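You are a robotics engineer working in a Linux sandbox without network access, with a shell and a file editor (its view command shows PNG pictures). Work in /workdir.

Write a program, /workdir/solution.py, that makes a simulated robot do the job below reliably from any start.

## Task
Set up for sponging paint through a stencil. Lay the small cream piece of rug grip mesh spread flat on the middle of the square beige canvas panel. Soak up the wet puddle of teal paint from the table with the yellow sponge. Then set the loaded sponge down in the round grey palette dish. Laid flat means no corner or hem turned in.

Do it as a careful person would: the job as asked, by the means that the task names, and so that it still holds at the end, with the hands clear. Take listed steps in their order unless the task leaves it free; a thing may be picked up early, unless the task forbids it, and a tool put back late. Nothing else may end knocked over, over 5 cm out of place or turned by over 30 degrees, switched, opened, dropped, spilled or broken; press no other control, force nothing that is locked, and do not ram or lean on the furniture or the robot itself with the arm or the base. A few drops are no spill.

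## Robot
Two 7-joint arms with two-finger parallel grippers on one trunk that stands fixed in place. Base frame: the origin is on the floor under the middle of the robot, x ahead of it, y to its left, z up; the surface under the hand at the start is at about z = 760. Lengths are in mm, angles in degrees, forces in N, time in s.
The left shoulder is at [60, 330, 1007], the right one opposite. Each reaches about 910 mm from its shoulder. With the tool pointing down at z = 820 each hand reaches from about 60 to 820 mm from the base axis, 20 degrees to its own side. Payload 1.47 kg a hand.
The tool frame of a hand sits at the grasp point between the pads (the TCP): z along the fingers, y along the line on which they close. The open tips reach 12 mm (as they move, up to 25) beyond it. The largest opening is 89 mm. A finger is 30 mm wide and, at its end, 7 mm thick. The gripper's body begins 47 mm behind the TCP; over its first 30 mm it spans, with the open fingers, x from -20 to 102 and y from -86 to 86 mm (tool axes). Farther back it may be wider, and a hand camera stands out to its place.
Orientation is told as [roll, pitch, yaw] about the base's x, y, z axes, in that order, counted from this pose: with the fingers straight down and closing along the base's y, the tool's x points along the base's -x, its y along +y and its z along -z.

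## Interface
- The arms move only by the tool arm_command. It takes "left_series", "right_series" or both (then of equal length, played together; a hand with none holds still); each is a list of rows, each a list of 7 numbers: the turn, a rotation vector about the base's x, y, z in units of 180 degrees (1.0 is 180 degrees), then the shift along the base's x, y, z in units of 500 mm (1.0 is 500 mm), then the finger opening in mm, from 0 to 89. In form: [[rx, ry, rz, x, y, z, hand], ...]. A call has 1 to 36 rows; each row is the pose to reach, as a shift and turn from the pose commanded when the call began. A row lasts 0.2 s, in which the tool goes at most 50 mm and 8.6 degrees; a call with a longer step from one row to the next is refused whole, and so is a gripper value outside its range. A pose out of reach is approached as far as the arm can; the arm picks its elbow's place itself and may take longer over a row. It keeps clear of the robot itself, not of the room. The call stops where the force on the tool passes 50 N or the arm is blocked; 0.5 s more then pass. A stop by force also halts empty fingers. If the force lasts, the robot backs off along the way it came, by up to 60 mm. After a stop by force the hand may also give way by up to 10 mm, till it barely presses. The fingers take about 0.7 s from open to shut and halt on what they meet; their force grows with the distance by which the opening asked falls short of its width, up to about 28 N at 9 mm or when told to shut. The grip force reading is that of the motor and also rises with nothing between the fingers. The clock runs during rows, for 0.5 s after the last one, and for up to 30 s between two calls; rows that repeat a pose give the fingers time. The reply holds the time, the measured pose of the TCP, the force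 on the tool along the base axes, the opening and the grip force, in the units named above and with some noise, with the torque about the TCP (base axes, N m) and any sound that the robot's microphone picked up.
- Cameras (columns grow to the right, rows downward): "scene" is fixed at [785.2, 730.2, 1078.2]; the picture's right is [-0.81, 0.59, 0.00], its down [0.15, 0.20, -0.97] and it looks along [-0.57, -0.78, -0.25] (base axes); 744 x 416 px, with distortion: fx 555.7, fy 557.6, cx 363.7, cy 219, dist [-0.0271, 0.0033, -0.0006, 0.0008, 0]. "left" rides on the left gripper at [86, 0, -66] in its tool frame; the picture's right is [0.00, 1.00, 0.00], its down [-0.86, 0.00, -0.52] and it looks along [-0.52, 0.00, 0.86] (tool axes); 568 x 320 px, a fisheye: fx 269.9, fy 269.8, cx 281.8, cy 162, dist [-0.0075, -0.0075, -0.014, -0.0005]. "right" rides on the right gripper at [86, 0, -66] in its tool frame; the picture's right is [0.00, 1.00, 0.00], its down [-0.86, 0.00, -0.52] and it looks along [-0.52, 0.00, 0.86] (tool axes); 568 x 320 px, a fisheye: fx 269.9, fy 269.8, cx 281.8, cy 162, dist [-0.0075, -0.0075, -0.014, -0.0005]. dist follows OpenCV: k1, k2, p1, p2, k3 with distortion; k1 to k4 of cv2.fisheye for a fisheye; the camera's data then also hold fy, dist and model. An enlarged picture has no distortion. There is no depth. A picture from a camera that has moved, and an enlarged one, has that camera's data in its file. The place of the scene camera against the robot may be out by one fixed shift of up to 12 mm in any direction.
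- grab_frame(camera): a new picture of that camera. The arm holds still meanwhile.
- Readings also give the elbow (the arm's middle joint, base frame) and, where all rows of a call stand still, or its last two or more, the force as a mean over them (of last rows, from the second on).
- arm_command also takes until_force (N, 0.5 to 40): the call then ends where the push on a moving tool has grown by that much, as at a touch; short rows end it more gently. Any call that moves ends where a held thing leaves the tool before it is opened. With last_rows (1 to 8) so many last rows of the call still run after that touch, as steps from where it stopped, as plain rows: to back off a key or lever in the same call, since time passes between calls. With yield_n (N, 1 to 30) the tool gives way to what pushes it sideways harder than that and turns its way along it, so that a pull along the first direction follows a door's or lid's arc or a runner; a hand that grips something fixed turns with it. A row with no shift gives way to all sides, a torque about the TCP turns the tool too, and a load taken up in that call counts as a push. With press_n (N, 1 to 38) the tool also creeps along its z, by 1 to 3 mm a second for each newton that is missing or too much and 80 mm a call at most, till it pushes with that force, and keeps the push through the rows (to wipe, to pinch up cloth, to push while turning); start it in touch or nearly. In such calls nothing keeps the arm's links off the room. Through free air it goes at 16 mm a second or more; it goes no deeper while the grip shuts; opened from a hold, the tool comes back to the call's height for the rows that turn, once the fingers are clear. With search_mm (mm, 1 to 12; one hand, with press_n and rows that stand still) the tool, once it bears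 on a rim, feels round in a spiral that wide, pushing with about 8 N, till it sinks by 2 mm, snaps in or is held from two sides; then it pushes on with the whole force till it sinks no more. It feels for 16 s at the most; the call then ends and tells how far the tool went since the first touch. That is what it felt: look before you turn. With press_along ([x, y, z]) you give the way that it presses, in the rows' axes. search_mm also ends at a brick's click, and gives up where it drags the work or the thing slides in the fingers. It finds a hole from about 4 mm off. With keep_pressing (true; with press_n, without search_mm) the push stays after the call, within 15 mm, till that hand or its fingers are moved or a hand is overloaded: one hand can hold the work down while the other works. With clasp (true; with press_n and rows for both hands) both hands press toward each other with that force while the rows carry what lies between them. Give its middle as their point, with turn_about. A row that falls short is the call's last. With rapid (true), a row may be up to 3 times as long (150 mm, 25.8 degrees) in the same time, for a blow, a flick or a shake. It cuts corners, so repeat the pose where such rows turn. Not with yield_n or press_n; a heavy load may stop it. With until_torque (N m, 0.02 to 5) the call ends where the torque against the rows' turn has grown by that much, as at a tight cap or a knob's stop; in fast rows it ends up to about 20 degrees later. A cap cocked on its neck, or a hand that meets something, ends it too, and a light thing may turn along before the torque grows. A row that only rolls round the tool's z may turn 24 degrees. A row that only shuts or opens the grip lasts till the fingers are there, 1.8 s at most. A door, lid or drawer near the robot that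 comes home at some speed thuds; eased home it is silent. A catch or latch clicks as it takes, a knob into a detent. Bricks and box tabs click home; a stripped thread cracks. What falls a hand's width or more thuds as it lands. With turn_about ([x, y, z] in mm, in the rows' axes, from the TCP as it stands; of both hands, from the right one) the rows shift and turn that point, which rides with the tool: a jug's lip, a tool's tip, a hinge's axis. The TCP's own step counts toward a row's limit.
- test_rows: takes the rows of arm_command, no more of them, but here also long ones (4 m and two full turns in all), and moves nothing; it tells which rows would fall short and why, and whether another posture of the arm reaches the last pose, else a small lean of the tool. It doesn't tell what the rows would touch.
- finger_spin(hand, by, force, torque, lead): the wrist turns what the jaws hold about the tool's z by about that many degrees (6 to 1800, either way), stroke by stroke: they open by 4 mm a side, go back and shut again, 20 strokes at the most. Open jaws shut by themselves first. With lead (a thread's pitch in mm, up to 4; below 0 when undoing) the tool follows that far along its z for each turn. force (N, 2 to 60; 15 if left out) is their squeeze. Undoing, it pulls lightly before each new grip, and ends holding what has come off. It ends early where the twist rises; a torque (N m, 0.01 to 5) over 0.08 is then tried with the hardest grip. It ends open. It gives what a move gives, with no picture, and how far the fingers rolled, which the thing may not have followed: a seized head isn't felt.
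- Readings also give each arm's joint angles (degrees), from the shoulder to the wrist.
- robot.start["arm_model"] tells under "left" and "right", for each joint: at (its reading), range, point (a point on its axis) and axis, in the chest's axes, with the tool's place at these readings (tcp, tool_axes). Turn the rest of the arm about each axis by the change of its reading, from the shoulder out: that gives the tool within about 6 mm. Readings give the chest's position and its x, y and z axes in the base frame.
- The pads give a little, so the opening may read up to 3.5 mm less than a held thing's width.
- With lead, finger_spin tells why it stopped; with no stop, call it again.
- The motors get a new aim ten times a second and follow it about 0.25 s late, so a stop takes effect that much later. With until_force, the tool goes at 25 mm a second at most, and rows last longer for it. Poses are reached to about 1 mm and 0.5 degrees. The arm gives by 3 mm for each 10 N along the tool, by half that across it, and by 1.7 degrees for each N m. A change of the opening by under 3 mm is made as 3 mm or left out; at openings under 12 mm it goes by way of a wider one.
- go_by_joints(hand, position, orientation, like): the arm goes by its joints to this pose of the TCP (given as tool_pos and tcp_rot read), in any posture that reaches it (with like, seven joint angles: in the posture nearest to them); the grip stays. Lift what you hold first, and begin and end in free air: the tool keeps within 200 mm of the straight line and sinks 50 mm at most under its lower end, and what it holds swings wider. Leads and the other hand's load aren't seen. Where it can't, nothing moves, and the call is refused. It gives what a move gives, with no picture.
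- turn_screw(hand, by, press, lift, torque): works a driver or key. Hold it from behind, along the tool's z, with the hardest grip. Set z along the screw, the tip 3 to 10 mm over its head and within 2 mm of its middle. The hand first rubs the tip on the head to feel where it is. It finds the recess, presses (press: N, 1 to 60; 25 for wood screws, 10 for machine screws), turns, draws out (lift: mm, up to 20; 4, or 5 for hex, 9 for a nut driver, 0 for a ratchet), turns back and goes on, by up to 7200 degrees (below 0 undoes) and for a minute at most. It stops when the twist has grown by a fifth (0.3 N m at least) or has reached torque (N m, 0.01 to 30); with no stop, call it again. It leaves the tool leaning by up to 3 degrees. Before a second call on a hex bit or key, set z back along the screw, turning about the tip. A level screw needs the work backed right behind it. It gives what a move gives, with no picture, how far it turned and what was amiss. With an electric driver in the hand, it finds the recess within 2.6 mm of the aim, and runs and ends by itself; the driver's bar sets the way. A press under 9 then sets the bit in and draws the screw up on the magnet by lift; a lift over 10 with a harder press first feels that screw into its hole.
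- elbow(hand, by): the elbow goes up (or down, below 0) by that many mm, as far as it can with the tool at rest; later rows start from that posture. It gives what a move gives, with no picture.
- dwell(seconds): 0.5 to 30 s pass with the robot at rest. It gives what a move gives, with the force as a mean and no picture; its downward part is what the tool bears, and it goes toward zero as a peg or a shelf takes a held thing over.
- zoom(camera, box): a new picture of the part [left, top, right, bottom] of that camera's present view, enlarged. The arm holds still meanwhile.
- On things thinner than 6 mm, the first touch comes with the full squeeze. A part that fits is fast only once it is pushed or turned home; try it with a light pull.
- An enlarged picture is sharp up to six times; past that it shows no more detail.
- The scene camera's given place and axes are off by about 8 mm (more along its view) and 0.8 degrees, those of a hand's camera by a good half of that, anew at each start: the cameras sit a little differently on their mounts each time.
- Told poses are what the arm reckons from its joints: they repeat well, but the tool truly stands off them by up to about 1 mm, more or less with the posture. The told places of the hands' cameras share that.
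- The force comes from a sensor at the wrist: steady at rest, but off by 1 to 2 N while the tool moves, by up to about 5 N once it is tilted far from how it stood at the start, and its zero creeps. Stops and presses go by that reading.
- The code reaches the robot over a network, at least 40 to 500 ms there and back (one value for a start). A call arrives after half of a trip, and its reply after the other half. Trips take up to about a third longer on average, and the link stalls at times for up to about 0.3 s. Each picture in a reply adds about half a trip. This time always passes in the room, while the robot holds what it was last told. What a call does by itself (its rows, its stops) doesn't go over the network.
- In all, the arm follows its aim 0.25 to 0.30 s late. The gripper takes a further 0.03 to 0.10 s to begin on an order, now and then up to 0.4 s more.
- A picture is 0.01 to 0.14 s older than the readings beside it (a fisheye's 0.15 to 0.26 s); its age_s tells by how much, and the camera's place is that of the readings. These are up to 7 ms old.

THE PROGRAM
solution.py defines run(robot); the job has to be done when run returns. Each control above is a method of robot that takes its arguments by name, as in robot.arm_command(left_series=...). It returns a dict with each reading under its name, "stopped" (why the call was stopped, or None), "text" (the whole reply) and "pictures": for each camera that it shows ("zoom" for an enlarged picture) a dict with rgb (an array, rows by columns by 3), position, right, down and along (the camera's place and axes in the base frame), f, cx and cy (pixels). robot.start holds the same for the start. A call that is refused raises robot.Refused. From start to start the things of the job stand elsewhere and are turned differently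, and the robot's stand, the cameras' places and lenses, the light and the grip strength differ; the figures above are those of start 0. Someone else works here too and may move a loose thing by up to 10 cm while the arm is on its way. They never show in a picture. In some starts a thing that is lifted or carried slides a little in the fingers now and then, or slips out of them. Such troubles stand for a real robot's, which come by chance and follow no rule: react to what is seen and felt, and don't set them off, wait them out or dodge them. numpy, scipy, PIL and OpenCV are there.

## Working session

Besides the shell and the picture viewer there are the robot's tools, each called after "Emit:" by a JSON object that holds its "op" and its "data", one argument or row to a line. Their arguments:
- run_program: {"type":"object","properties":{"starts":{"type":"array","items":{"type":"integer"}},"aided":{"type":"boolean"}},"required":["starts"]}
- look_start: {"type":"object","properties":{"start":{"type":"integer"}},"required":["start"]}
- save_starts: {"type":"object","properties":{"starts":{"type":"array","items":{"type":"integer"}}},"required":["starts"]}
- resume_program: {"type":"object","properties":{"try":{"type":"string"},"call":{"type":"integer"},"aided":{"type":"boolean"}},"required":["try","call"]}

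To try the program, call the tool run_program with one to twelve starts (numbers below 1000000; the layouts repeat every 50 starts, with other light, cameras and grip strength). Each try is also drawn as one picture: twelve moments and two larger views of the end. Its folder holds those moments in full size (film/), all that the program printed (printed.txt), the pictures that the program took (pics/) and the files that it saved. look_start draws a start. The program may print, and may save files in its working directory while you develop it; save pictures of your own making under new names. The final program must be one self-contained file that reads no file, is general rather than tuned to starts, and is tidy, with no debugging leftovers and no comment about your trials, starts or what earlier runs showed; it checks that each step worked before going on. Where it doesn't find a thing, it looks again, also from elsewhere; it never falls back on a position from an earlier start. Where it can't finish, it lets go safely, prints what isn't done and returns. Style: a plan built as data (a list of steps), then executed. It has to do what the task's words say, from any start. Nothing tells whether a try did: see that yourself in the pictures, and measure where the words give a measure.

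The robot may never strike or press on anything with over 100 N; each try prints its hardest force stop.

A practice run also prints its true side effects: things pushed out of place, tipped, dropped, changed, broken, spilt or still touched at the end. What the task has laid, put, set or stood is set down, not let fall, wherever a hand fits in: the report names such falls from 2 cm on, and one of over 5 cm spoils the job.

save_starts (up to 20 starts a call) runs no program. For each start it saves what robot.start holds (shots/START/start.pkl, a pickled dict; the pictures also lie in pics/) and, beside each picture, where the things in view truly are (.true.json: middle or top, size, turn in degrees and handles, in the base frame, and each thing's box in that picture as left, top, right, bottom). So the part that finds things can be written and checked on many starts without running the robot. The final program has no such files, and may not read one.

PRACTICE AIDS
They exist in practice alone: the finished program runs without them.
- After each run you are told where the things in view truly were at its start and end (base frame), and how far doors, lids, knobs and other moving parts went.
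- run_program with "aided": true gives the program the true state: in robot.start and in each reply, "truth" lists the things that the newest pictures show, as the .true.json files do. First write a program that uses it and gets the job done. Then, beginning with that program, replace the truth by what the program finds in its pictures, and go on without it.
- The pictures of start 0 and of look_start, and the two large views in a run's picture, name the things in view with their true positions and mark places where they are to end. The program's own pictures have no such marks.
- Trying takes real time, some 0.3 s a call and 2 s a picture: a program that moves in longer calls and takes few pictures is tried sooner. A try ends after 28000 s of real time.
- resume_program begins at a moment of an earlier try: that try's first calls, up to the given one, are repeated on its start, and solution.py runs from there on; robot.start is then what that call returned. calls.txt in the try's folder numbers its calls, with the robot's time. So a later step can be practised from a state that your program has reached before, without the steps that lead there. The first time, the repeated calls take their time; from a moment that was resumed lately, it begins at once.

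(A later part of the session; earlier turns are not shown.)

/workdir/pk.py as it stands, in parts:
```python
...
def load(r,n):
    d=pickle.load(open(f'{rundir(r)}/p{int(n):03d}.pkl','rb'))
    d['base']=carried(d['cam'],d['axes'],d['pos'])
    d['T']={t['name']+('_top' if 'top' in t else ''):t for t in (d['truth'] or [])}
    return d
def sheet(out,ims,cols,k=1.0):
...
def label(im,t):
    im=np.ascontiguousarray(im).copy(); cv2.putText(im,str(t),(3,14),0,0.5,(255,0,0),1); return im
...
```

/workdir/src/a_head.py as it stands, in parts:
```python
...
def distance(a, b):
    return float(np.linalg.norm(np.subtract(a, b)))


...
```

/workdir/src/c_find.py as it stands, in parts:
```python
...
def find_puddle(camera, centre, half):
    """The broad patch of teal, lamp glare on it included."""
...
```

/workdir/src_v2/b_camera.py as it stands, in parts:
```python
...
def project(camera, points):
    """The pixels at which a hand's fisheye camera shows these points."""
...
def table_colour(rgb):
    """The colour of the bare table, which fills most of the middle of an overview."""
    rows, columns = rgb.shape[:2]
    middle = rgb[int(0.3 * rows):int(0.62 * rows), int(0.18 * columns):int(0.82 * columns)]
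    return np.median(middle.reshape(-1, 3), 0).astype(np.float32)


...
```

Emit:
{"op": "run_program", "data": {
  "starts": [151,252,353,454,555,656,757,858,959,1060,1161,1262]
}}

```text
start 151: the program ran to its end; ended at 187 s after 119 calls; force stops 0; side effects: none; picture: runs/018_start151/film.png
truly, at the start (base frame, mm): rug grip mesh middle [495.0, 120.0, 761.0], its own corners [[472.0, 153.0, 761.0], [461.0, 98.0, 761.0], [522.0, 86.0, 761.0], [533.0, 141.0, 761.0]], 100% lying open; canvas face top [475.0, -360.0, 764.0], turned -90.0 degrees; sponge middle [475.0, -245.0, 774.0]; palette top [466.0, 353.0, 764.0], turned -23.0 degrees; canvas panel middle [475.0, -360.0, 762.0], turned -90.0 degrees; brayer roller middle [650.0, -365.0, 775.0], turned to 0.3 degrees (shut 0.0, open 360.0); palette middle [466.0, 353.0, 769.0], turned -23.0 degrees; brayer middle [645.0, -431.0, 771.0], turned 86.0 degrees; gear stamp middle [765.0, -355.0, 773.0], turned -86.0 degrees; clock stamp middle [760.0, -430.0, 773.0], turned -97.0 degrees
truly, at the end (base frame, mm): rug grip mesh middle [475.0, -361.0, 765.0], its own corners [[502.0, -332.0, 765.0], [446.0, -333.0, 765.0], [448.0, -395.0, 765.0], [503.0, -394.0, 765.0]], 100% lying open; canvas face top [475.0, -360.0, 764.0], turned -90.0 degrees; sponge middle [464.0, 349.0, 778.0]; palette top [466.0, 353.0, 764.0], turned -23.0 degrees; palette middle [466.0, 353.0, 769.0], turned -23.0 degrees; canvas panel middle [475.0, -360.0, 762.0], turned -90.0 degrees; brayer middle [645.0, -431.0, 771.0], turned 86.0 degrees; brayer roller middle [650.0, -365.0, 775.0], turned to 0.3 degrees (shut 0.0, open 360.0)
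truly, parts that move: brayer roller turns from 0 (shut) to 360 (open) degrees: 0.3 at the start, 0.3 to 0.3 on the way, 0.3 at the end; white paint flip lid turns from 0 (shut) to 160 (open) degrees: -0 at the start, -0 to -0 on the way, -0 at the end; teal paint flip lid turns from 0 (shut) to 160 (open) degrees: -0 at the start, -0 to -0 on the way, -0 at the end; sepia ink pad lid turns from 0 (shut) to 170 (open) degrees: -0 at the start, -0 to -0 on the way, -0 at the end
done: find the things
done: pick up the mesh
done: lay the mesh flat on the middle of the canvas
done: pick up the sponge
done: soak up the puddle
done: set the sponge down in the dish
done: see that the mesh has stayed in place
done: clear the hands

start 252: the program ran to its end; ended at 139 s after 97 calls; force stops 0; side effects: none; picture: runs/018_start252/film.png
truly, at the start (base frame, mm): rug grip mesh middle [395.0, 170.0, 761.0], its own corners [[372.0, 203.0, 761.0], [361.0, 148.0, 761.0], [422.0, 136.0, 761.0], [433.0, 191.0, 761.0]], 100% lying open; canvas face top [375.0, -310.0, 764.0], turned -90.0 degrees; sponge middle [401.0, -111.0, 774.0]; palette top [342.0, 307.0, 764.0], turned -63.0 degrees; palette middle [342.0, 307.0, 769.0], turned -63.0 degrees; canvas panel middle [375.0, -310.0, 762.0], turned -90.0 degrees; brayer roller middle [550.0, -315.0, 775.0], turned to 0.3 degrees (shut 0.0, open 360.0); brayer middle [545.0, -381.0, 771.0], turned 86.0 degrees
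truly, at the end (base frame, mm): rug grip mesh middle [377.0, -311.0, 765.0], its own corners [[406.0, -284.0, 765.0], [351.0, -281.0, 765.0], [347.0, -343.0, 765.0], [403.0, -346.0, 765.0]], 100% lying open; canvas face top [375.0, -310.0, 764.0], turned -90.0 degrees; sponge middle [340.0, 305.0, 778.0]; palette top [342.0, 307.0, 764.0], turned -63.0 degrees; palette middle [342.0, 307.0, 769.0], turned -63.0 degrees; canvas panel middle [375.0, -310.0, 762.0], turned -90.0 degrees; brayer middle [545.0, -381.0, 771.0], turned 86.0 degrees; brayer roller middle [550.0, -315.0, 775.0], turned to 0.3 degrees (shut 0.0, open 360.0); flat brush middle [614.0, 556.0, 766.0], turned -4.0 degrees; clock stamp middle [660.0, -380.0, 773.0], turned -97.0 degrees; narrow brush middle [609.0, 601.0, 766.0], turned 3.0 degrees
truly, parts that move: brayer roller turns from 0 (shut) to 360 (open) degrees: 0.3 at the start, 0.3 to 0.3 on the way, 0.3 at the end; sepia ink pad lid turns from 0 (shut) to 170 (open) degrees: -0 at the start, -0 to -0 on the way, -0 at the end
done: find the things
done: pick up the mesh
done: lay the mesh flat on the middle of the canvas
done: pick up the sponge
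done: soak up the puddle
done: set the sponge down in the dish
done: see that the mesh has stayed in place
done: clear the hands

start 353: the program ran to its end; ended at 138 s after 83 calls; force stops 0; side effects: none; picture: runs/018_start353/film.png
truly, at the start (base frame, mm): rug grip mesh middle [395.0, 170.0, 761.0], its own corners [[372.0, 203.0, 761.0], [361.0, 148.0, 761.0], [422.0, 136.0, 761.0], [433.0, 191.0, 761.0]], 100% lying open; canvas face top [375.0, -310.0, 764.0], turned -90.0 degrees; sponge middle [397.0, -104.0, 774.0]; palette top [311.0, 312.0, 764.0], turned 164.0 degrees; palette middle [311.0, 312.0, 769.0], turned 164.0 degrees; canvas panel middle [375.0, -310.0, 762.0], turned -90.0 degrees; brayer roller middle [550.0, -315.0, 775.0], turned to 0.3 degrees (shut 0.0, open 360.0); journal page middle [699.0, 68.0, 761.0], its own corners [[570.0, 159.0, 761.0], [581.0, -23.0, 761.0], [823.0, -13.0, 761.0], [820.0, 169.0, 761.0]], 100% lying open; craft mat middle [703.0, 60.0, 760.0], its own corners [[500.0, 312.0, 760.0], [500.0, -192.0, 760.0], [906.0, -192.0, 760.0], [906.0, 312.0, 760.0]], 100% lying open; brayer middle [545.0, -381.0, 771.0], turned 86.0 degrees; gear stamp middle [665.0, -305.0, 773.0], turned -86.0 degrees; clock stamp middle [660.0, -380.0, 773.0], turned -97.0 degrees
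truly, at the end (base frame, mm): rug grip mesh middle [376.0, -313.0, 765.0], its own corners [[407.0, -287.0, 765.0], [351.0, -281.0, 765.0], [345.0, -343.0, 765.0], [401.0, -349.0, 765.0]], 100% lying open; canvas face top [375.0, -310.0, 764.0], turned -90.0 degrees; sponge middle [311.0, 311.0, 778.0]; palette top [311.0, 312.0, 764.0], turned 164.0 degrees; palette middle [311.0, 312.0, 769.0], turned 164.0 degrees; canvas panel middle [375.0, -310.0, 762.0], turned -90.0 degrees; brayer middle [545.0, -381.0, 771.0], turned 86.0 degrees; brayer roller middle [550.0, -315.0, 775.0], turned to 0.3 degrees (shut 0.0, open 360.0); flat brush middle [614.0, 556.0, 766.0], turned -4.0 degrees; clock stamp middle [660.0, -380.0, 773.0], turned -97.0 degrees; narrow brush middle [609.0, 601.0, 766.0], turned 3.0 degrees
truly, parts that move: brayer roller turns from 0 (shut) to 360 (open) degrees: 0.3 at the start, 0.3 to 0.3 on the way, 0.3 at the end; white paint flip lid turns from 0 (shut) to 160 (open) degrees: -0 at the start, -0 to -0 on the way, -0 at the end; teal paint flip lid turns from 0 (shut) to 160 (open) degrees: -0 at the start, -0 to -0 on the way, -0 at the end; sepia ink pad lid turns from 0 (shut) to 170 (open) degrees: -0 at the start, -0 to -0 on the way, -0 at the end
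done: find the things
done: pick up the mesh
done: lay the mesh flat on the middle of the canvas
done: pick up the sponge
done: soak up the puddle
done: set the sponge down in the dish
done: see that the mesh has stayed in place
done: clear the hands

start 454: the program ran to its end; ended at 139 s after 99 calls; force stops 0; side effects: none; picture: runs/018_start454/film.png
truly, at the start (base frame, mm): rug grip mesh middle [395.0, 220.0, 761.0], its own corners [[372.0, 253.0, 761.0], [361.0, 198.0, 761.0], [422.0, 186.0, 761.0], [434.0, 241.0, 761.0]], 100% lying open; canvas face top [375.0, -260.0, 764.0], turned -90.0 degrees; sponge middle [326.0, -85.0, 774.0]; palette top [310.0, 395.0, 764.0], turned -141.0 degrees; canvas panel middle [375.0, -260.0, 762.0], turned -90.0 degrees; palette middle [310.0, 395.0, 769.0], turned -141.0 degrees; brayer roller middle [550.0, -265.0, 775.0], turned to 0.3 degrees (shut 0.0, open 360.0); brayer middle [545.0, -331.0, 771.0], turned 86.0 degrees; journal page middle [699.0, 118.0, 761.0], its own corners [[570.0, 209.0, 761.0], [581.0, 27.0, 761.0], [823.0, 37.0, 761.0], [820.0, 219.0, 761.0]], 100% lying open; craft mat middle [703.0, 110.0, 760.0], its own corners [[500.0, 362.0, 760.0], [500.0, -142.0, 760.0], [906.0, -142.0, 760.0], [906.0, 362.0, 760.0]], 100% lying open
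truly, at the end (base frame, mm): rug grip mesh middle [377.0, -258.0, 765.0], its own corners [[406.0, -231.0, 765.0], [351.0, -227.0, 765.0], [346.0, -289.0, 765.0], [402.0, -293.0, 765.0]], 100% lying open; canvas face top [375.0, -260.0, 764.0], turned -90.0 degrees; sponge middle [308.0, 391.0, 778.0]; palette top [310.0, 395.0, 764.0], turned -141.0 degrees; palette middle [310.0, 395.0, 769.0], turned -141.0 degrees; canvas panel middle [375.0, -260.0, 762.0], turned -90.0 degrees; brayer middle [545.0, -331.0, 771.0], turned 86.0 degrees; brayer roller middle [550.0, -265.0, 775.0], turned to 0.3 degrees (shut 0.0, open 360.0); clock stamp middle [660.0, -330.0, 773.0], turned -97.0 degrees
truly, parts that move: brayer roller turns from 0 (shut) to 360 (open) degrees: 0.3 at the start, 0.3 to 0.3 on the way, 0.3 at the end; white paint flip lid turns from 0 (shut) to 160 (open) degrees: -0 at the start, -0 to -0 on the way, -0 at the end; teal paint flip lid turns from 0 (shut) to 160 (open) degrees: -0 at the start, -0 to -0 on the way, -0 at the end; sepia ink pad lid turns from 0 (shut) to 170 (open) degrees: -0 at the start, -0 to -0 on the way, -0 at the end
done: find the things
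done: pick up the mesh
done: lay the mesh flat on the middle of the canvas
done: pick up the sponge
done: soak up the puddle
done: set the sponge down in the dish
done: see that the mesh has stayed in place
done: clear the hands

start 555: the program ran to its end; ended at 132 s after 83 calls; force stops 0; side effects: none; picture: runs/018_start555/film.png
truly, at the start (base frame, mm): rug grip mesh middle [495.0, 170.0, 761.0], its own corners [[472.0, 203.0, 761.0], [461.0, 148.0, 761.0], [522.0, 136.0, 761.0], [533.0, 191.0, 761.0]], 100% lying open; canvas face top [475.0, -310.0, 764.0], turned -90.0 degrees; sponge middle [378.0, -92.0, 774.0]; palette top [531.0, 405.0, 764.0], turned -35.0 degrees; palette middle [531.0, 405.0, 769.0], turned -35.0 degrees; canvas panel middle [475.0, -310.0, 762.0], turned -90.0 degrees; journal page middle [799.0, 68.0, 761.0], its own corners [[670.0, 159.0, 761.0], [681.0, -23.0, 761.0], [923.0, -13.0, 761.0], [920.0, 169.0, 761.0]], 100% lying open; craft mat middle [803.0, 60.0, 760.0], its own corners [[600.0, 312.0, 760.0], [600.0, -192.0, 760.0], [1006.0, -192.0, 760.0], [1006.0, 312.0, 760.0]], 100% lying open
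truly, at the end (base frame, mm): rug grip mesh middle [478.0, -311.0, 765.0], its own corners [[504.0, -281.0, 765.0], [448.0, -284.0, 765.0], [452.0, -346.0, 765.0], [508.0, -343.0, 765.0]], 100% lying open; canvas face top [475.0, -310.0, 764.0], turned -90.0 degrees; sponge middle [530.0, 404.0, 778.0]; palette top [531.0, 405.0, 764.0], turned -35.0 degrees; canvas panel middle [475.0, -310.0, 762.0], turned -90.0 degrees; palette middle [531.0, 405.0, 769.0], turned -35.0 degrees; brayer middle [645.0, -381.0, 771.0], turned 86.0 degrees; brayer roller middle [650.0, -315.0, 775.0], turned to 0.3 degrees (shut 0.0, open 360.0)
truly, parts that move: brayer roller turns from 0 (shut) to 360 (open) degrees: 0.3 at the start, 0.3 to 0.3 on the way, 0.3 at the end; white paint flip lid turns from 0 (shut) to 160 (open) degrees: -0 at the start, -0 to -0 on the way, -0 at the end; teal paint flip lid turns from 0 (shut) to 160 (open) degrees: -0 at the start, -0 to -0 on the way, -0 at the end; sepia ink pad lid turns from 0 (shut) to 170 (open) degrees: -0 at the start, -0 to -0 on the way, -0 at the end
done: find the things
done: pick up the mesh
done: lay the mesh flat on the middle of the canvas
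done: pick up the sponge
done: soak up the puddle
done: set the sponge down in the dish
done: see that the mesh has stayed in place
done: clear the hands

start 656: the program ran to its end; ended at 139 s after 83 calls; force stops 0; side effects: none; picture: runs/018_start656/film.png
truly, at the start (base frame, mm): rug grip mesh middle [495.0, 170.0, 761.0], its own corners [[472.0, 203.0, 761.0], [461.0, 148.0, 761.0], [522.0, 136.0, 761.0], [533.0, 191.0, 761.0]], 100% lying open; canvas face top [475.0, -310.0, 764.0], turned -90.0 degrees; sponge middle [414.0, -175.0, 774.0]; palette top [493.0, 560.0, 764.0], turned 39.0 degrees; canvas panel middle [475.0, -310.0, 762.0], turned -90.0 degrees; brayer roller middle [650.0, -315.0, 775.0], turned to 0.3 degrees (shut 0.0, open 360.0); brayer middle [645.0, -381.0, 771.0], turned 86.0 degrees; gear stamp middle [765.0, -305.0, 773.0], turned -86.0 degrees
truly, at the end (base frame, mm): rug grip mesh middle [477.0, -308.0, 765.0], its own corners [[504.0, -278.0, 765.0], [448.0, -280.0, 765.0], [450.0, -342.0, 765.0], [505.0, -340.0, 765.0]], 100% lying open; canvas face top [475.0, -310.0, 764.0], turned -90.0 degrees; sponge middle [492.0, 558.0, 778.0]; palette top [493.0, 560.0, 764.0], turned 39.0 degrees; canvas panel middle [475.0, -310.0, 762.0], turned -90.0 degrees; palette middle [493.0, 560.0, 769.0], turned 39.0 degrees; brayer middle [645.0, -381.0, 771.0], turned 86.0 degrees; brayer roller middle [650.0, -315.0, 775.0], turned to 0.3 degrees (shut 0.0, open 360.0)
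truly, parts that move: brayer roller turns from 0 (shut) to 360 (open) degrees: 0.3 at the start, 0.3 to 0.3 on the way, 0.3 at the end; white paint flip lid turns from 0 (shut) to 160 (open) degrees: -0 at the start, -0 to -0 on the way, -0 at the end; teal paint flip lid turns from 0 (shut) to 160 (open) degrees: -0 at the start, -0 to -0 on the way, -0 at the end; sepia ink pad lid turns from 0 (shut) to 170 (open) degrees: -0 at the start, -0 to -0 on the way, -0 at the end
done: find the things
done: pick up the mesh
done: lay the mesh flat on the middle of the canvas
done: pick up the sponge
done: soak up the puddle
done: set the sponge down in the dish
done: see that the mesh has stayed in place
done: clear the hands

start 757: the program ran to its end; ended at 167 s after 97 calls; force stops 0; side effects: none; picture: runs/018_start757/film.png
truly, at the start (base frame, mm): rug grip mesh middle [445.0, 170.0, 761.0], its own corners [[422.0, 203.0, 761.0], [411.0, 148.0, 761.0], [472.0, 136.0, 761.0], [483.0, 191.0, 761.0]], 100% lying open; canvas face top [425.0, -310.0, 764.0], turned -90.0 degrees; sponge middle [429.0, -166.0, 774.0]; palette top [399.0, 506.0, 764.0], turned -162.0 degrees; canvas panel middle [425.0, -310.0, 762.0], turned -90.0 degrees; brayer roller middle [600.0, -315.0, 775.0], turned to 0.3 degrees (shut 0.0, open 360.0); brayer middle [595.0, -381.0, 771.0], turned 86.0 degrees; gear stamp middle [715.0, -305.0, 773.0], turned -86.0 degrees; clock stamp middle [710.0, -380.0, 773.0], turned -97.0 degrees
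truly, at the end (base frame, mm): rug grip mesh middle [428.0, -315.0, 765.0], its own corners [[458.0, -288.0, 765.0], [402.0, -283.0, 765.0], [397.0, -345.0, 765.0], [452.0, -350.0, 765.0]], 100% lying open; canvas face top [425.0, -310.0, 764.0], turned -90.0 degrees; sponge middle [398.0, 502.0, 778.0]; palette top [399.0, 506.0, 764.0], turned -162.0 degrees; palette middle [399.0, 506.0, 769.0], turned -162.0 degrees; canvas panel middle [425.0, -310.0, 762.0], turned -90.0 degrees; brayer middle [595.0, -381.0, 771.0], turned 86.0 degrees; brayer roller middle [600.0, -315.0, 775.0], turned to 0.3 degrees (shut 0.0, open 360.0)
truly, parts that move: brayer roller turns from 0 (shut) to 360 (open) degrees: 0.3 at the start, 0.3 to 0.3 on the way, 0.3 at the end; white paint flip lid turns from 0 (shut) to 160 (open) degrees: -0 at the start, -0 to -0 on the way, -0 at the end; teal paint flip lid turns from 0 (shut) to 160 (open) degrees: -0 at the start, -0 to -0 on the way, -0 at the end; sepia ink pad lid turns from 0 (shut) to 170 (open) degrees: -0 at the start, -0 to -0 on the way, -0 at the end
done: find the things
done: pick up the mesh
done: lay the mesh flat on the middle of the canvas
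done: pick up the sponge
done: soak up the puddle
done: set the sponge down in the dish
done: see that the mesh has stayed in place
done: clear the hands

start 858: the program ran to its end; ended at 150 s after 99 calls; force stops 0; side effects: none; picture: runs/018_start858/film.png
truly, at the start (base frame, mm): rug grip mesh middle [495.0, 220.0, 761.0], its own corners [[472.0, 253.0, 761.0], [461.0, 198.0, 761.0], [522.0, 186.0, 761.0], [534.0, 241.0, 761.0]], 100% lying open; canvas face top [475.0, -260.0, 764.0], turned -90.0 degrees; sponge middle [567.0, 111.0, 774.0]; palette top [398.0, 414.0, 764.0], turned -63.0 degrees; canvas panel middle [475.0, -260.0, 762.0], turned -90.0 degrees; brayer roller middle [650.0, -265.0, 775.0], turned to 0.3 degrees (shut 0.0, open 360.0); palette middle [398.0, 414.0, 769.0], turned -63.0 degrees; brayer middle [645.0, -331.0, 771.0], turned 86.0 degrees; gear stamp middle [765.0, -255.0, 773.0], turned -86.0 degrees; clock stamp middle [760.0, -330.0, 773.0], turned -97.0 degrees
truly, at the end (base frame, mm): rug grip mesh middle [474.0, -258.0, 765.0], its own corners [[504.0, -232.0, 765.0], [449.0, -227.0, 765.0], [442.0, -289.0, 765.0], [498.0, -294.0, 765.0]], 100% lying open; canvas face top [475.0, -260.0, 764.0], turned -90.0 degrees; sponge middle [399.0, 411.0, 778.0]; palette top [398.0, 414.0, 764.0], turned -63.0 degrees; palette middle [398.0, 414.0, 769.0], turned -63.0 degrees; canvas panel middle [475.0, -260.0, 762.0], turned -90.0 degrees; brayer middle [645.0, -331.0, 771.0], turned 86.0 degrees
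truly, parts that move: brayer roller turns from 0 (shut) to 360 (open) degrees: 0.3 at the start, 0.3 to 0.3 on the way, 0.3 at the end; white paint flip lid turns from 0 (shut) to 160 (open) degrees: -0 at the start, -0 to -0 on the way, -0 at the end; teal paint flip lid turns from 0 (shut) to 160 (open) degrees: -0 at the start, -0 to -0 on the way, -0 at the end; sepia ink pad lid turns from 0 (shut) to 170 (open) degrees: -0 at the start, -0 to -0 on the way, -0 at the end
done: find the things
done: pick up the mesh
done: lay the mesh flat on the middle of the canvas
done: pick up the sponge
done: soak up the puddle
done: set the sponge down in the dish
done: see that the mesh has stayed in place
done: clear the hands

start 959: the program ran to its end; ended at 148 s after 99 calls; force stops 0; side effects: none; picture: runs/018_start959/film.png
truly, at the start (base frame, mm): rug grip mesh middle [495.0, 170.0, 761.0], its own corners [[472.0, 203.0, 761.0], [461.0, 148.0, 761.0], [522.0, 136.0, 761.0], [533.0, 191.0, 761.0]], 100% lying open; canvas face top [475.0, -310.0, 764.0], turned -90.0 degrees; sponge middle [365.0, -88.0, 774.0]; palette top [397.0, 530.0, 764.0], turned -116.0 degrees; canvas panel middle [475.0, -310.0, 762.0], turned -90.0 degrees; brayer roller middle [650.0, -315.0, 775.0], turned to 0.3 degrees (shut 0.0, open 360.0); brayer middle [645.0, -381.0, 771.0], turned 86.0 degrees; palette middle [397.0, 530.0, 769.0], turned -116.0 degrees; journal page middle [799.0, 68.0, 761.0], its own corners [[670.0, 159.0, 761.0], [681.0, -23.0, 761.0], [923.0, -13.0, 761.0], [920.0, 169.0, 761.0]], 100% lying open; gear stamp middle [765.0, -305.0, 773.0], turned -86.0 degrees; craft mat middle [803.0, 60.0, 760.0], its own corners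 [[600.0, 312.0, 760.0], [600.0, -192.0, 760.0], [1006.0, -192.0, 760.0], [1006.0, 312.0, 760.0]], 100% lying open
truly, at the end (base frame, mm): rug grip mesh middle [478.0, -312.0, 765.0], its own corners [[505.0, -282.0, 765.0], [449.0, -284.0, 765.0], [451.0, -346.0, 765.0], [507.0, -345.0, 765.0]], 100% lying open; canvas face top [475.0, -310.0, 764.0], turned -90.0 degrees; sponge middle [396.0, 529.0, 778.0]; palette top [397.0, 530.0, 764.0], turned -116.0 degrees; palette middle [397.0, 530.0, 769.0], turned -116.0 degrees; canvas panel middle [475.0, -310.0, 762.0], turned -90.0 degrees; brayer middle [645.0, -381.0, 771.0], turned 86.0 degrees; brayer roller middle [650.0, -315.0, 775.0], turned to 0.3 degrees (shut 0.0, open 360.0)
truly, parts that move: brayer roller turns from 0 (shut) to 360 (open) degrees: 0.3 at the start, 0.3 to 0.3 on the way, 0.3 at the end; white paint flip lid turns from 0 (shut) to 160 (open) degrees: -0 at the start, -0 to -0 on the way, -0 at the end; teal paint flip lid turns from 0 (shut) to 160 (open) degrees: -0 at the start, -0 to -0 on the way, -0 at the end; sepia ink pad lid turns from 0 (shut) to 170 (open) degrees: -0 at the start, -0 to -0 on the way, -0 at the end
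done: find the things
done: pick up the mesh
done: lay the mesh flat on the middle of the canvas
done: pick up the sponge
done: soak up the puddle
done: set the sponge down in the dish
done: see that the mesh has stayed in place
done: clear the hands

start 1060: the program ran to its end; ended at 127 s after 85 calls; force stops 0; side effects: none; picture: runs/018_start1060/film.png
truly, at the start (base frame, mm): rug grip mesh middle [395.0, 170.0, 761.0], its own corners [[372.0, 203.0, 761.0], [361.0, 148.0, 761.0], [422.0, 136.0, 761.0], [433.0, 191.0, 761.0]], 100% lying open; canvas face top [375.0, -310.0, 764.0], turned -90.0 degrees; sponge middle [442.0, -163.0, 774.0]; palette top [310.0, 399.0, 764.0], turned 135.0 degrees; canvas panel middle [375.0, -310.0, 762.0], turned -90.0 degrees; brayer roller middle [550.0, -315.0, 775.0], turned to 0.3 degrees (shut 0.0, open 360.0); palette middle [310.0, 399.0, 769.0], turned 135.0 degrees; brayer middle [545.0, -381.0, 771.0], turned 86.0 degrees
truly, at the end (base frame, mm): rug grip mesh middle [379.0, -310.0, 765.0], its own corners [[407.0, -282.0, 765.0], [351.0, -281.0, 765.0], [351.0, -343.0, 765.0], [406.0, -344.0, 765.0]], 100% lying open; canvas face top [375.0, -310.0, 764.0], turned -90.0 degrees; sponge middle [311.0, 399.0, 778.0]; palette top [310.0, 399.0, 764.0], turned 135.0 degrees; palette middle [310.0, 399.0, 769.0], turned 135.0 degrees; canvas panel middle [375.0, -310.0, 762.0], turned -90.0 degrees; brayer middle [545.0, -381.0, 771.0], turned 86.0 degrees; brayer roller middle [550.0, -315.0, 775.0], turned to 0.3 degrees (shut 0.0, open 360.0); flat brush middle [614.0, 556.0, 766.0], turned -4.0 degrees; clock stamp middle [660.0, -380.0, 773.0], turned -97.0 degrees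; narrow brush middle [609.0, 601.0, 766.0], turned 3.0 degrees
truly, parts that move: brayer roller turns from 0 (shut) to 360 (open) degrees: 0.3 at the start, 0.3 to 0.3 on the way, 0.3 at the end; sepia ink pad lid turns from 0 (shut) to 170 (open) degrees: -0 at the start, -0 to -0 on the way, -0 at the end; teal paint flip lid turns from 0 (shut) to 160 (open) degrees: -0 at the start, -0 to -0 on the way, -0 at the end
done: find the things
done: pick up the mesh
done: lay the mesh flat on the middle of the canvas
done: pick up the sponge
done: soak up the puddle
done: set the sponge down in the dish
done: see that the mesh has stayed in place
done: clear the hands

start 1161: the program ran to its end; ended at 187 s after 97 calls; force stops 0; side effects: none; picture: runs/018_start1161/film.png
truly, at the start (base frame, mm): rug grip mesh middle [445.0, 120.0, 761.0], its own corners [[422.0, 153.0, 761.0], [411.0, 98.0, 761.0], [472.0, 86.0, 761.0], [483.0, 141.0, 761.0]], 100% lying open; canvas face top [425.0, -360.0, 764.0], turned -90.0 degrees; sponge middle [359.0, -190.0, 774.0]; palette top [396.0, 452.0, 764.0], turned -162.0 degrees; brayer roller middle [600.0, -365.0, 775.0], turned to 0.3 degrees (shut 0.0, open 360.0); canvas panel middle [425.0, -360.0, 762.0], turned -90.0 degrees; brayer middle [595.0, -431.0, 771.0], turned 86.0 degrees; gear stamp middle [715.0, -355.0, 773.0], turned -86.0 degrees; clock stamp middle [710.0, -430.0, 773.0], turned -97.0 degrees; sepia ink pad lid middle [824.0, -385.0, 776.0], turned to -0.0 degrees (shut 0.0, open 170.0); sepia ink pad middle [827.0, -385.0, 767.0], turned -90.0 degrees; teal paint flip lid middle [872.0, -146.0, 855.0], turned to -0.0 degrees (shut 0.0, open 160.0); bottle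 cap middle [873.0, -145.0, 846.0], turned -23.0 degrees; white paint flip lid middle [881.0, -113.0, 855.0], turned to -0.0 degrees (shut 0.0, open 160.0); bottle cap middle [881.0, -112.0, 846.0], turned -13.0 degrees; paint bottle middle [873.0, -145.0, 805.0], turned -23.0 degrees
truly, at the end (base frame, mm): rug grip mesh middle [426.0, -356.0, 765.0], its own corners [[452.0, -326.0, 765.0], [396.0, -329.0, 765.0], [400.0, -391.0, 765.0], [456.0, -388.0, 765.0]], 100% lying open; canvas face top [425.0, -360.0, 764.0], turned -90.0 degrees; sponge middle [398.0, 448.0, 778.0]; palette top [396.0, 452.0, 764.0], turned -162.0 degrees; palette middle [396.0, 452.0, 769.0], turned -162.0 degrees; canvas panel middle [425.0, -360.0, 762.0], turned -90.0 degrees; brayer middle [595.0, -431.0, 771.0], turned 86.0 degrees; brayer roller middle [600.0, -365.0, 775.0], turned to 0.3 degrees (shut 0.0, open 360.0)
truly, parts that move: brayer roller turns from 0 (shut) to 360 (open) degrees: 0.3 at the start, 0.3 to 0.3 on the way, 0.3 at the end; sepia ink pad lid turns from 0 (shut) to 170 (open) degrees: -0 at the start, -0 to -0 on the way, -0 at the end; teal paint flip lid turns from 0 (shut) to 160 (open) degrees: -0 at the start, -0 to -0 on the way, -0 at the end; white paint flip lid turns from 0 (shut) to 160 (open) degrees: -0 at the start, -0 to -0 on the way, -0 at the end
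done: find the things
done: pick up the mesh
done: lay the mesh flat on the middle of the canvas
done: pick up the sponge
done: soak up the puddle
done: set the sponge down in the dish
done: see that the mesh has stayed in place
done: clear the hands

start 1262: the program ran to its end; ended at 150 s after 96 calls; force stops 0; side effects: none; picture: runs/018_start1262/film.png
truly, at the start (base frame, mm): rug grip mesh middle [445.0, 220.0, 761.0], its own corners [[422.0, 253.0, 761.0], [411.0, 198.0, 761.0], [472.0, 186.0, 761.0], [484.0, 241.0, 761.0]], 100% lying open; canvas face top [425.0, -260.0, 764.0], turned -90.0 degrees; sponge middle [312.0, -215.0, 774.0]; palette top [426.0, 375.0, 764.0], turned 56.0 degrees; canvas panel middle [425.0, -260.0, 762.0], turned -90.0 degrees; brayer roller middle [600.0, -265.0, 775.0], turned to 0.3 degrees (shut 0.0, open 360.0); palette middle [426.0, 375.0, 769.0], turned 56.0 degrees; brayer middle [595.0, -331.0, 771.0], turned 86.0 degrees; gear stamp middle [715.0, -255.0, 773.0], turned -86.0 degrees; journal page middle [749.0, 118.0, 761.0], its own corners [[620.0, 209.0, 761.0], [631.0, 27.0, 761.0], [873.0, 37.0, 761.0], [870.0, 219.0, 761.0]], 100% lying open; clock stamp middle [710.0, -330.0, 773.0], turned -97.0 degrees; craft mat middle [753.0, 110.0, 760.0], its own corners [[550.0, 362.0, 760.0], [550.0, -142.0, 760.0], [956.0, -142.0, 760.0], [956.0, 362.0, 760.0]], 100% lying open
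truly, at the end (base frame, mm): rug grip mesh middle [423.0, -262.0, 765.0], its own corners [[455.0, -238.0, 765.0], [400.0, -229.0, 765.0], [390.0, -290.0, 765.0], [445.0, -299.0, 765.0]], 100% lying open; canvas face top [425.0, -260.0, 764.0], turned -90.0 degrees; sponge middle [426.0, 375.0, 778.0]; palette top [426.0, 375.0, 764.0], turned 56.0 degrees; palette middle [426.0, 375.0, 769.0], turned 56.0 degrees; canvas panel middle [425.0, -260.0, 762.0], turned -90.0 degrees; brayer middle [595.0, -331.0, 771.0], turned 86.0 degrees; brayer roller middle [600.0, -265.0, 775.0], turned to 0.3 degrees (shut 0.0, open 360.0)
truly, parts that move: brayer roller turns from 0 (shut) to 360 (open) degrees: 0.3 at the start, 0.3 to 0.3 on the way, 0.3 at the end; white paint flip lid turns from 0 (shut) to 160 (open) degrees: -0 at the start, -0 to -0 on the way, -0 at the end; teal paint flip lid turns from 0 (shut) to 160 (open) degrees: -0 at the start, -0 to -0 on the way, -0 at the end; sepia ink pad lid turns from 0 (shut) to 170 (open) degrees: -0 at the start, -0 to -0 on the way, -0 at the end
done: find the things
done: pick up the mesh
done: lay the mesh flat on the middle of the canvas
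done: pick up the sponge
done: soak up the puddle
done: set the sponge down in the dish
done: see that the mesh has stayed in place
done: clear the hands
```

```bash
cd /workdir && cat > rep2.py <<'E'
"""montage from a clean-build run's own pictures: mesh, puddle before, table after (2 views), dish"""
import json,os,re
exec(open('pk.py').read().split("if __name__")[0])
def cam(p):
    c={k:(np.array(v) if isinstance(v,list) else v) for k,v in json.load(open(p[:-3]+'json')).items()}
    c['rgb']=cv2.imread(p)[...,::-1]; c['name']=p; return c
def top(c,xy,z,half=100,step=0.8):
    g=np.moveaxis(np.indices((int(2*half/step),)*2),0,-1)*step+np.array(xy)-half
    px=project(c,np.dstack([g,np.full(g.shape[:2],float(z))])).astype(np.float32)
    return cv2.remap(np.ascontiguousarray(c['rgb']),px,None,cv2.INTER_CUBIC)
ims=[]
for D in sorted(glob.glob(f'runs/{int(sys.argv[1]):03d}_*'),key=lambda p:int(p.split('start')[1])):
    C=[cam(p) for p in sorted(glob.glob(D+'/pics/*.png')) if 'scene' not in p and '/000_' not in p]
    first=C[:2]
    for c in C:
        c['table']=table_colour(first[0]['rgb'] if ('left' in c['name'])==('left' in first[0]['name']) else first[1]['rgb']); c['clear']=np.ones(c['rgb'].shape[:2],bool)
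    pud=next(s for s in (find_puddle(c,np.array([460,c['position'][1]]),np.array([270,440])) for c in first) if s).xy
    Lf=[c for c in C if 'left' in c['name']]; R=[c for c in C if 'right' in c['name']]
    tcp=lambda c: c['position']+ (c['along']*0.52+c['down']*0.86)*86 + (c['along']*0.86-c['down']*0.52)*66
    near=[c for c in Lf if 80<distance(tcp(c)[:2],pud)<125 and abs(tcp(c)[2]-832)<3]
    ims+=[label(top(R[-1],tcp(R[-1])[:2],765),D[5:]),top(near[-6] if len(near)>5 else near[0],pud,760),top(near[-2],pud,760),top(near[-1],pud,760),top(Lf[-1],tcp(Lf[-1])[:2],778)]
sheet('v/t.png',ims,10,0.75)
E
python3 rep2.py 18
```

```text
(no output)
```

View /workdir/v/t.png

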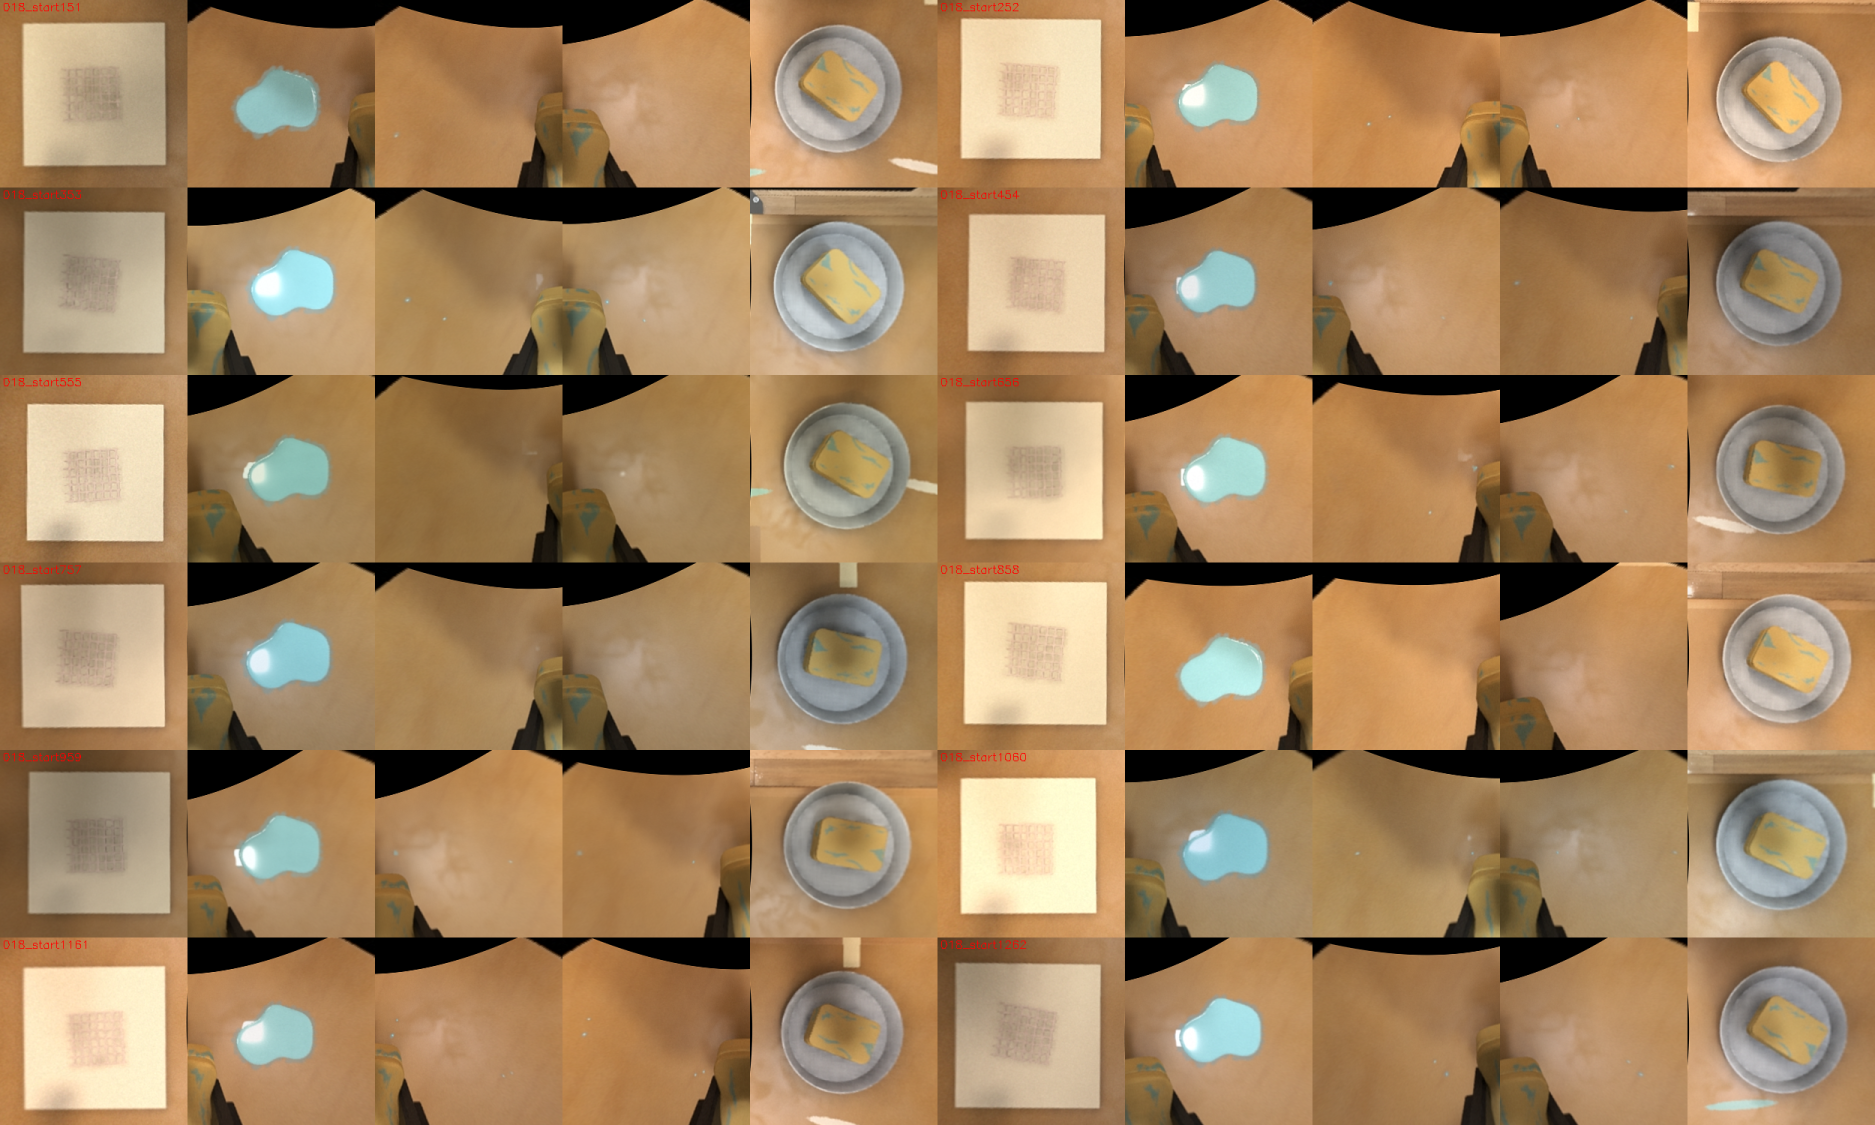

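View /workdir/runs/018_start151/film.png

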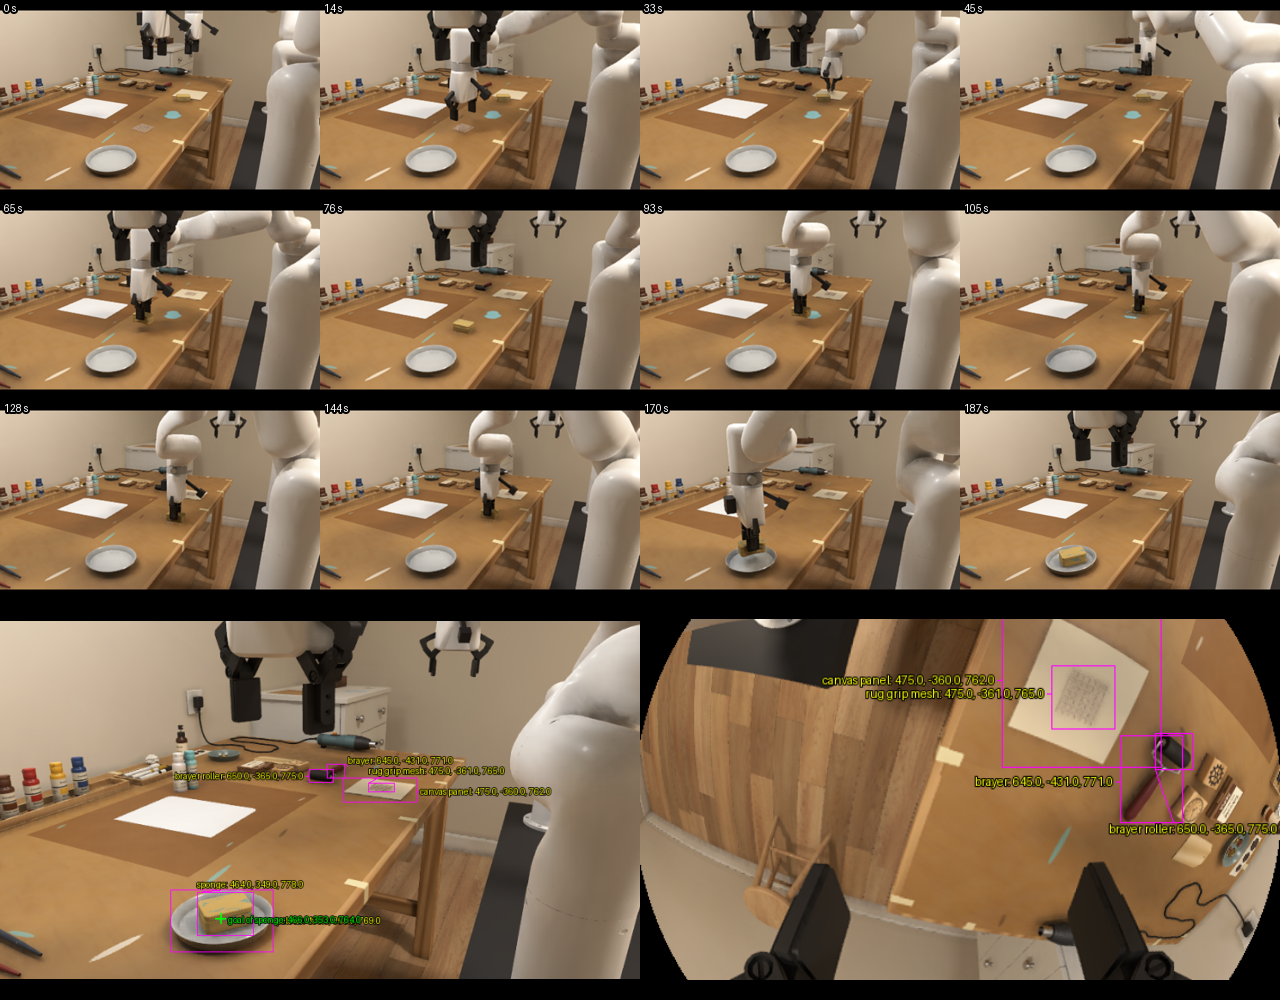

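```bash
cd /workdir && md5sum solution.py && grep -nE '#|"""' solution.py | cut -c1-135; grep -nE 'truth|open\(|pickle|start\b' solution.py; awk 'length>100' solution.py; sed -n '/^def recover/,$p' solution.py; grep -n -B3 -A3 "the job$" solution.py
```

```text
188080d593e1aa99343ebccccee84be4  solution.py
1:"""Set up for sponging paint through a stencil.
6:"""
15:# The things of the job.
18:MESH_PITCH = np.array([8.6, 8.95])  # of the strands, along the mesh and across it
20:MESH_ENDS = 4.0  # how far loose strand ends stand out at one edge
24:# The robot.
31:TIP = 25.5  # how far nearly shut fingertips stand beyond the TCP
33:# Heights of the TCP.
39:# Grasps: the opening before and while holding, and how far the thing hangs below the TCP.
43:EMPTY_GRIP, FIRM_GRIP = 0.5, 1.8  # grip forces on the sponge
45:# Where a thing lies; the mesh also tells how fully it is spread, the puddle its outline.
50:    """A step did not go as it should."""
70:    """The angle that equals `angle` up to whole periods and lies nearest to `to`."""
74:# ---------------------------------------------------------------- cameras
77:    """The pixels at which a hand's fisheye camera shows these points."""
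88:    """The same camera, turned about the origin and then shifted."""
95:    """A camera in the tool frame with its mounting error (shift, turn) put right."""
101:    """Fits the camera's mounting to the outline of the wide open fingers in its picture."""
130:    """Which pixels a box with these corners covers."""
138:    """Where a camera in the tool frame sees the room, not its lens rim, fingers or load."""
152:    """The colour of the bare table, which fills most of the middle of an overview."""
159:    """A picture redrawn as a map of a level plane; rows run along x and columns along y.
163:    """
206:# ---------------------------------------------------------------- finding things
214:    """Lays a convex outline(yaw) where it has evidence inside and none around it.
217:    """
282:    """Fits the outline of the sponge's top together with the sides that face the camera."""
307:    """What is as fine as the mesh's strands in an image."""
312:    """The ripple of the flat mesh, its loose strand ends toward the yaw, and where it counts."""
325:    """The best match of the flat mesh: how good it is, its place and yaw, and the ripple matched.
328:    """
344:    """How plainly the mesh's edge shows where it shows least, as a share of the usual."""
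357:    """The spot's spread is near 1 if the mesh lies flat, near 0 if a corner or hem is turned in."""
366:    """The broad patch of teal, lamp glare on it included."""
382:    """The square millimetres of table round a place that show teal, even as a thin film."""
392:    """Whether the folded mesh stands out before the fingertips, for a camera in the tool frame."""
402:    """Whether yellow fills the gap between the fingers, for a camera in the tool frame."""
408:# ---------------------------------------------------------------- the arms
416:    """One arm with its gripper and its camera."""
452:        """A yaw over this place that leaves the wrist room to turn both ways."""
456:        """A yaw in line with a thing that the wrist allows; the present one if that will do."""
464:        """Runs rows of [turn, shift, opening] and tells why they stopped, if they did."""
483:        """Goes in a straight line to a pose, and makes sure that it got there."""
500:        """Rises first if need be, then goes over a place, or as near to it as it reaches."""
507:        """Sinks slowly until it meets something; gives the height at which it did, or None."""
517:        """A new picture, with the camera in the tool frame."""
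537:        """A new picture, with the camera in the base frame; a load must still be in the hand."""
549:# ---------------------------------------------------------------- the job
555:# Poses from which a hand overlooks the table: x, y to its own side, z, pitch.
559:# Ways to look at one place: the hand's shift (ahead, aside), its rise and pitch, and how far
560:# round the place to search. A hand with a load stays low and looks past it.
567:    """The two arms, and what has been seen of the table."""
584:        """Notes that the hand's load now lies below it."""
597:        """The height of what bears a thing at this place; on the dish's rim it lies aslant."""
610:        """Finds a thing in a picture and notes its place."""
619:        """A picture from each empty hand at this lookout; the one farther across goes first."""
631:        """Looks over the whole table, from one lookout after another, until all are found."""
649:        """Looks at a thing from over its last known place, and farther afield if it is gone."""
660:        """Follows a thing until two looks agree; gives its spot, or None if it is out of reach."""
677:        """A bare place in line with the things on the table that these arms all reach."""
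686:        """Takes the load toward a place, bearing away from the paint and from other things."""
706:        """Gets a thing into a hand that reaches all its goals, by way of the other if need be."""
743:    """Gathers a loose fold along the mesh's middle; a tight one would leave a crease."""
756:    """Brings the hanging edges down to the surface and lets the fold spring open on it."""
787:    """Whether a thing lies rightly on its base, as seen from above or else from nearer."""
804:    """Takes the sponge lightly by its sides, the fingertips well above its underside."""
816:    """Brings the sponge down onto a surface; gives the height of the touch, or None."""
845:    """The square millimetres of wet paint, as seen past either side of the held sponge.
848:    """
865:    """Overlapping lanes along the fingers' closing line: over the paint, then wider and back."""
892:    """Wipes the puddle, and then wherever beads of it have stayed behind."""
934:# A step is done and then checked; if either goes wrong, its remedy's steps come before a new try.
954:    """After a setback: lifts a low hand, and sets down a load that is not surely held."""
963:    """Sets down whatever is held and takes the hands away."""
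472:        start = Rotation.from_euler("xyz", self.angles, degrees=True)
479:            rows.append([*(turn * start.inv()).as_rotvec() / np.pi, *shift * part / 500, opening])
570:        readings = dict(robot.start)
687:        start, z = arm.position[:2], CARRY_Z[arm.load]
691:            return [start + (goal - start) * part + [bow, 0] for part in (0.25, 0.75)]
694:            corners = [start, *route(bow), goal]
699:        bow = max((0, 30, 60, 90), key=merit) if distance(start, goal) > 200 else 0
def recover(job):
    """After a setback: lifts a low hand, and sets down a load that is not surely held."""
    for arm in job.arms.values():
        if arm.position[2] < CARRY_Z.get(arm.load, CLEAR_Z) - 5:
            arm.move(z=CARRY_Z.get(arm.load, CLEAR_Z), stride=12, slack=10)
        if arm.load and not arm.still_holds(arm.picture()):
            RELEASES[arm.load](job, arm)


def give_up(job):
    """Sets down whatever is held and takes the hands away."""
    for arm in job.arms.values():
        if arm.load:
            xy = job.free_spot(arm.load, [arm])
            job.carry(arm, xy, arm.easy_yaw(xy))
            RELEASES[arm.load](job, arm)
    clear_hands(job)


def run(robot):
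    job = Job(robot)
    to_do, setbacks, shaken = list(PLAN), Counter(), False
    while to_do and setbacks[to_do[0].name] <= MOST_SETBACKS:
        step = to_do[0]
        try:
            if shaken:
                recover(job)
            step.do(job)
            if not step.check(job):
                raise Trouble("the check failed")
            print(f"done: {step.name}")
            to_do, shaken = to_do[1:], False
        except (Trouble, robot.Refused) as trouble:
            print(f"setback: {step.name}: {trouble}")
            setbacks[step.name] += 1
            if setbacks[step.name] <= MOST_SETBACKS:
                to_do = step.remedy + to_do
            shaken = True
    if to_do:
        try:
            recover(job)
            give_up(job)
        except (Trouble, robot.Refused) as trouble:
            print(f"could not tidy up: {trouble}")
        print("not done: " + "; ".join(step.name for step in to_do))
546-        return self.grip > FIRM_GRIP and sponge_between_fingers(camera)
547-
548-
549:# ---------------------------------------------------------------- the job
550-
551-FINDERS = {"mesh": find_mesh, "canvas": find_canvas, "sponge": find_sponge,
552-           "dish": find_dish, "puddle": find_puddle}
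```

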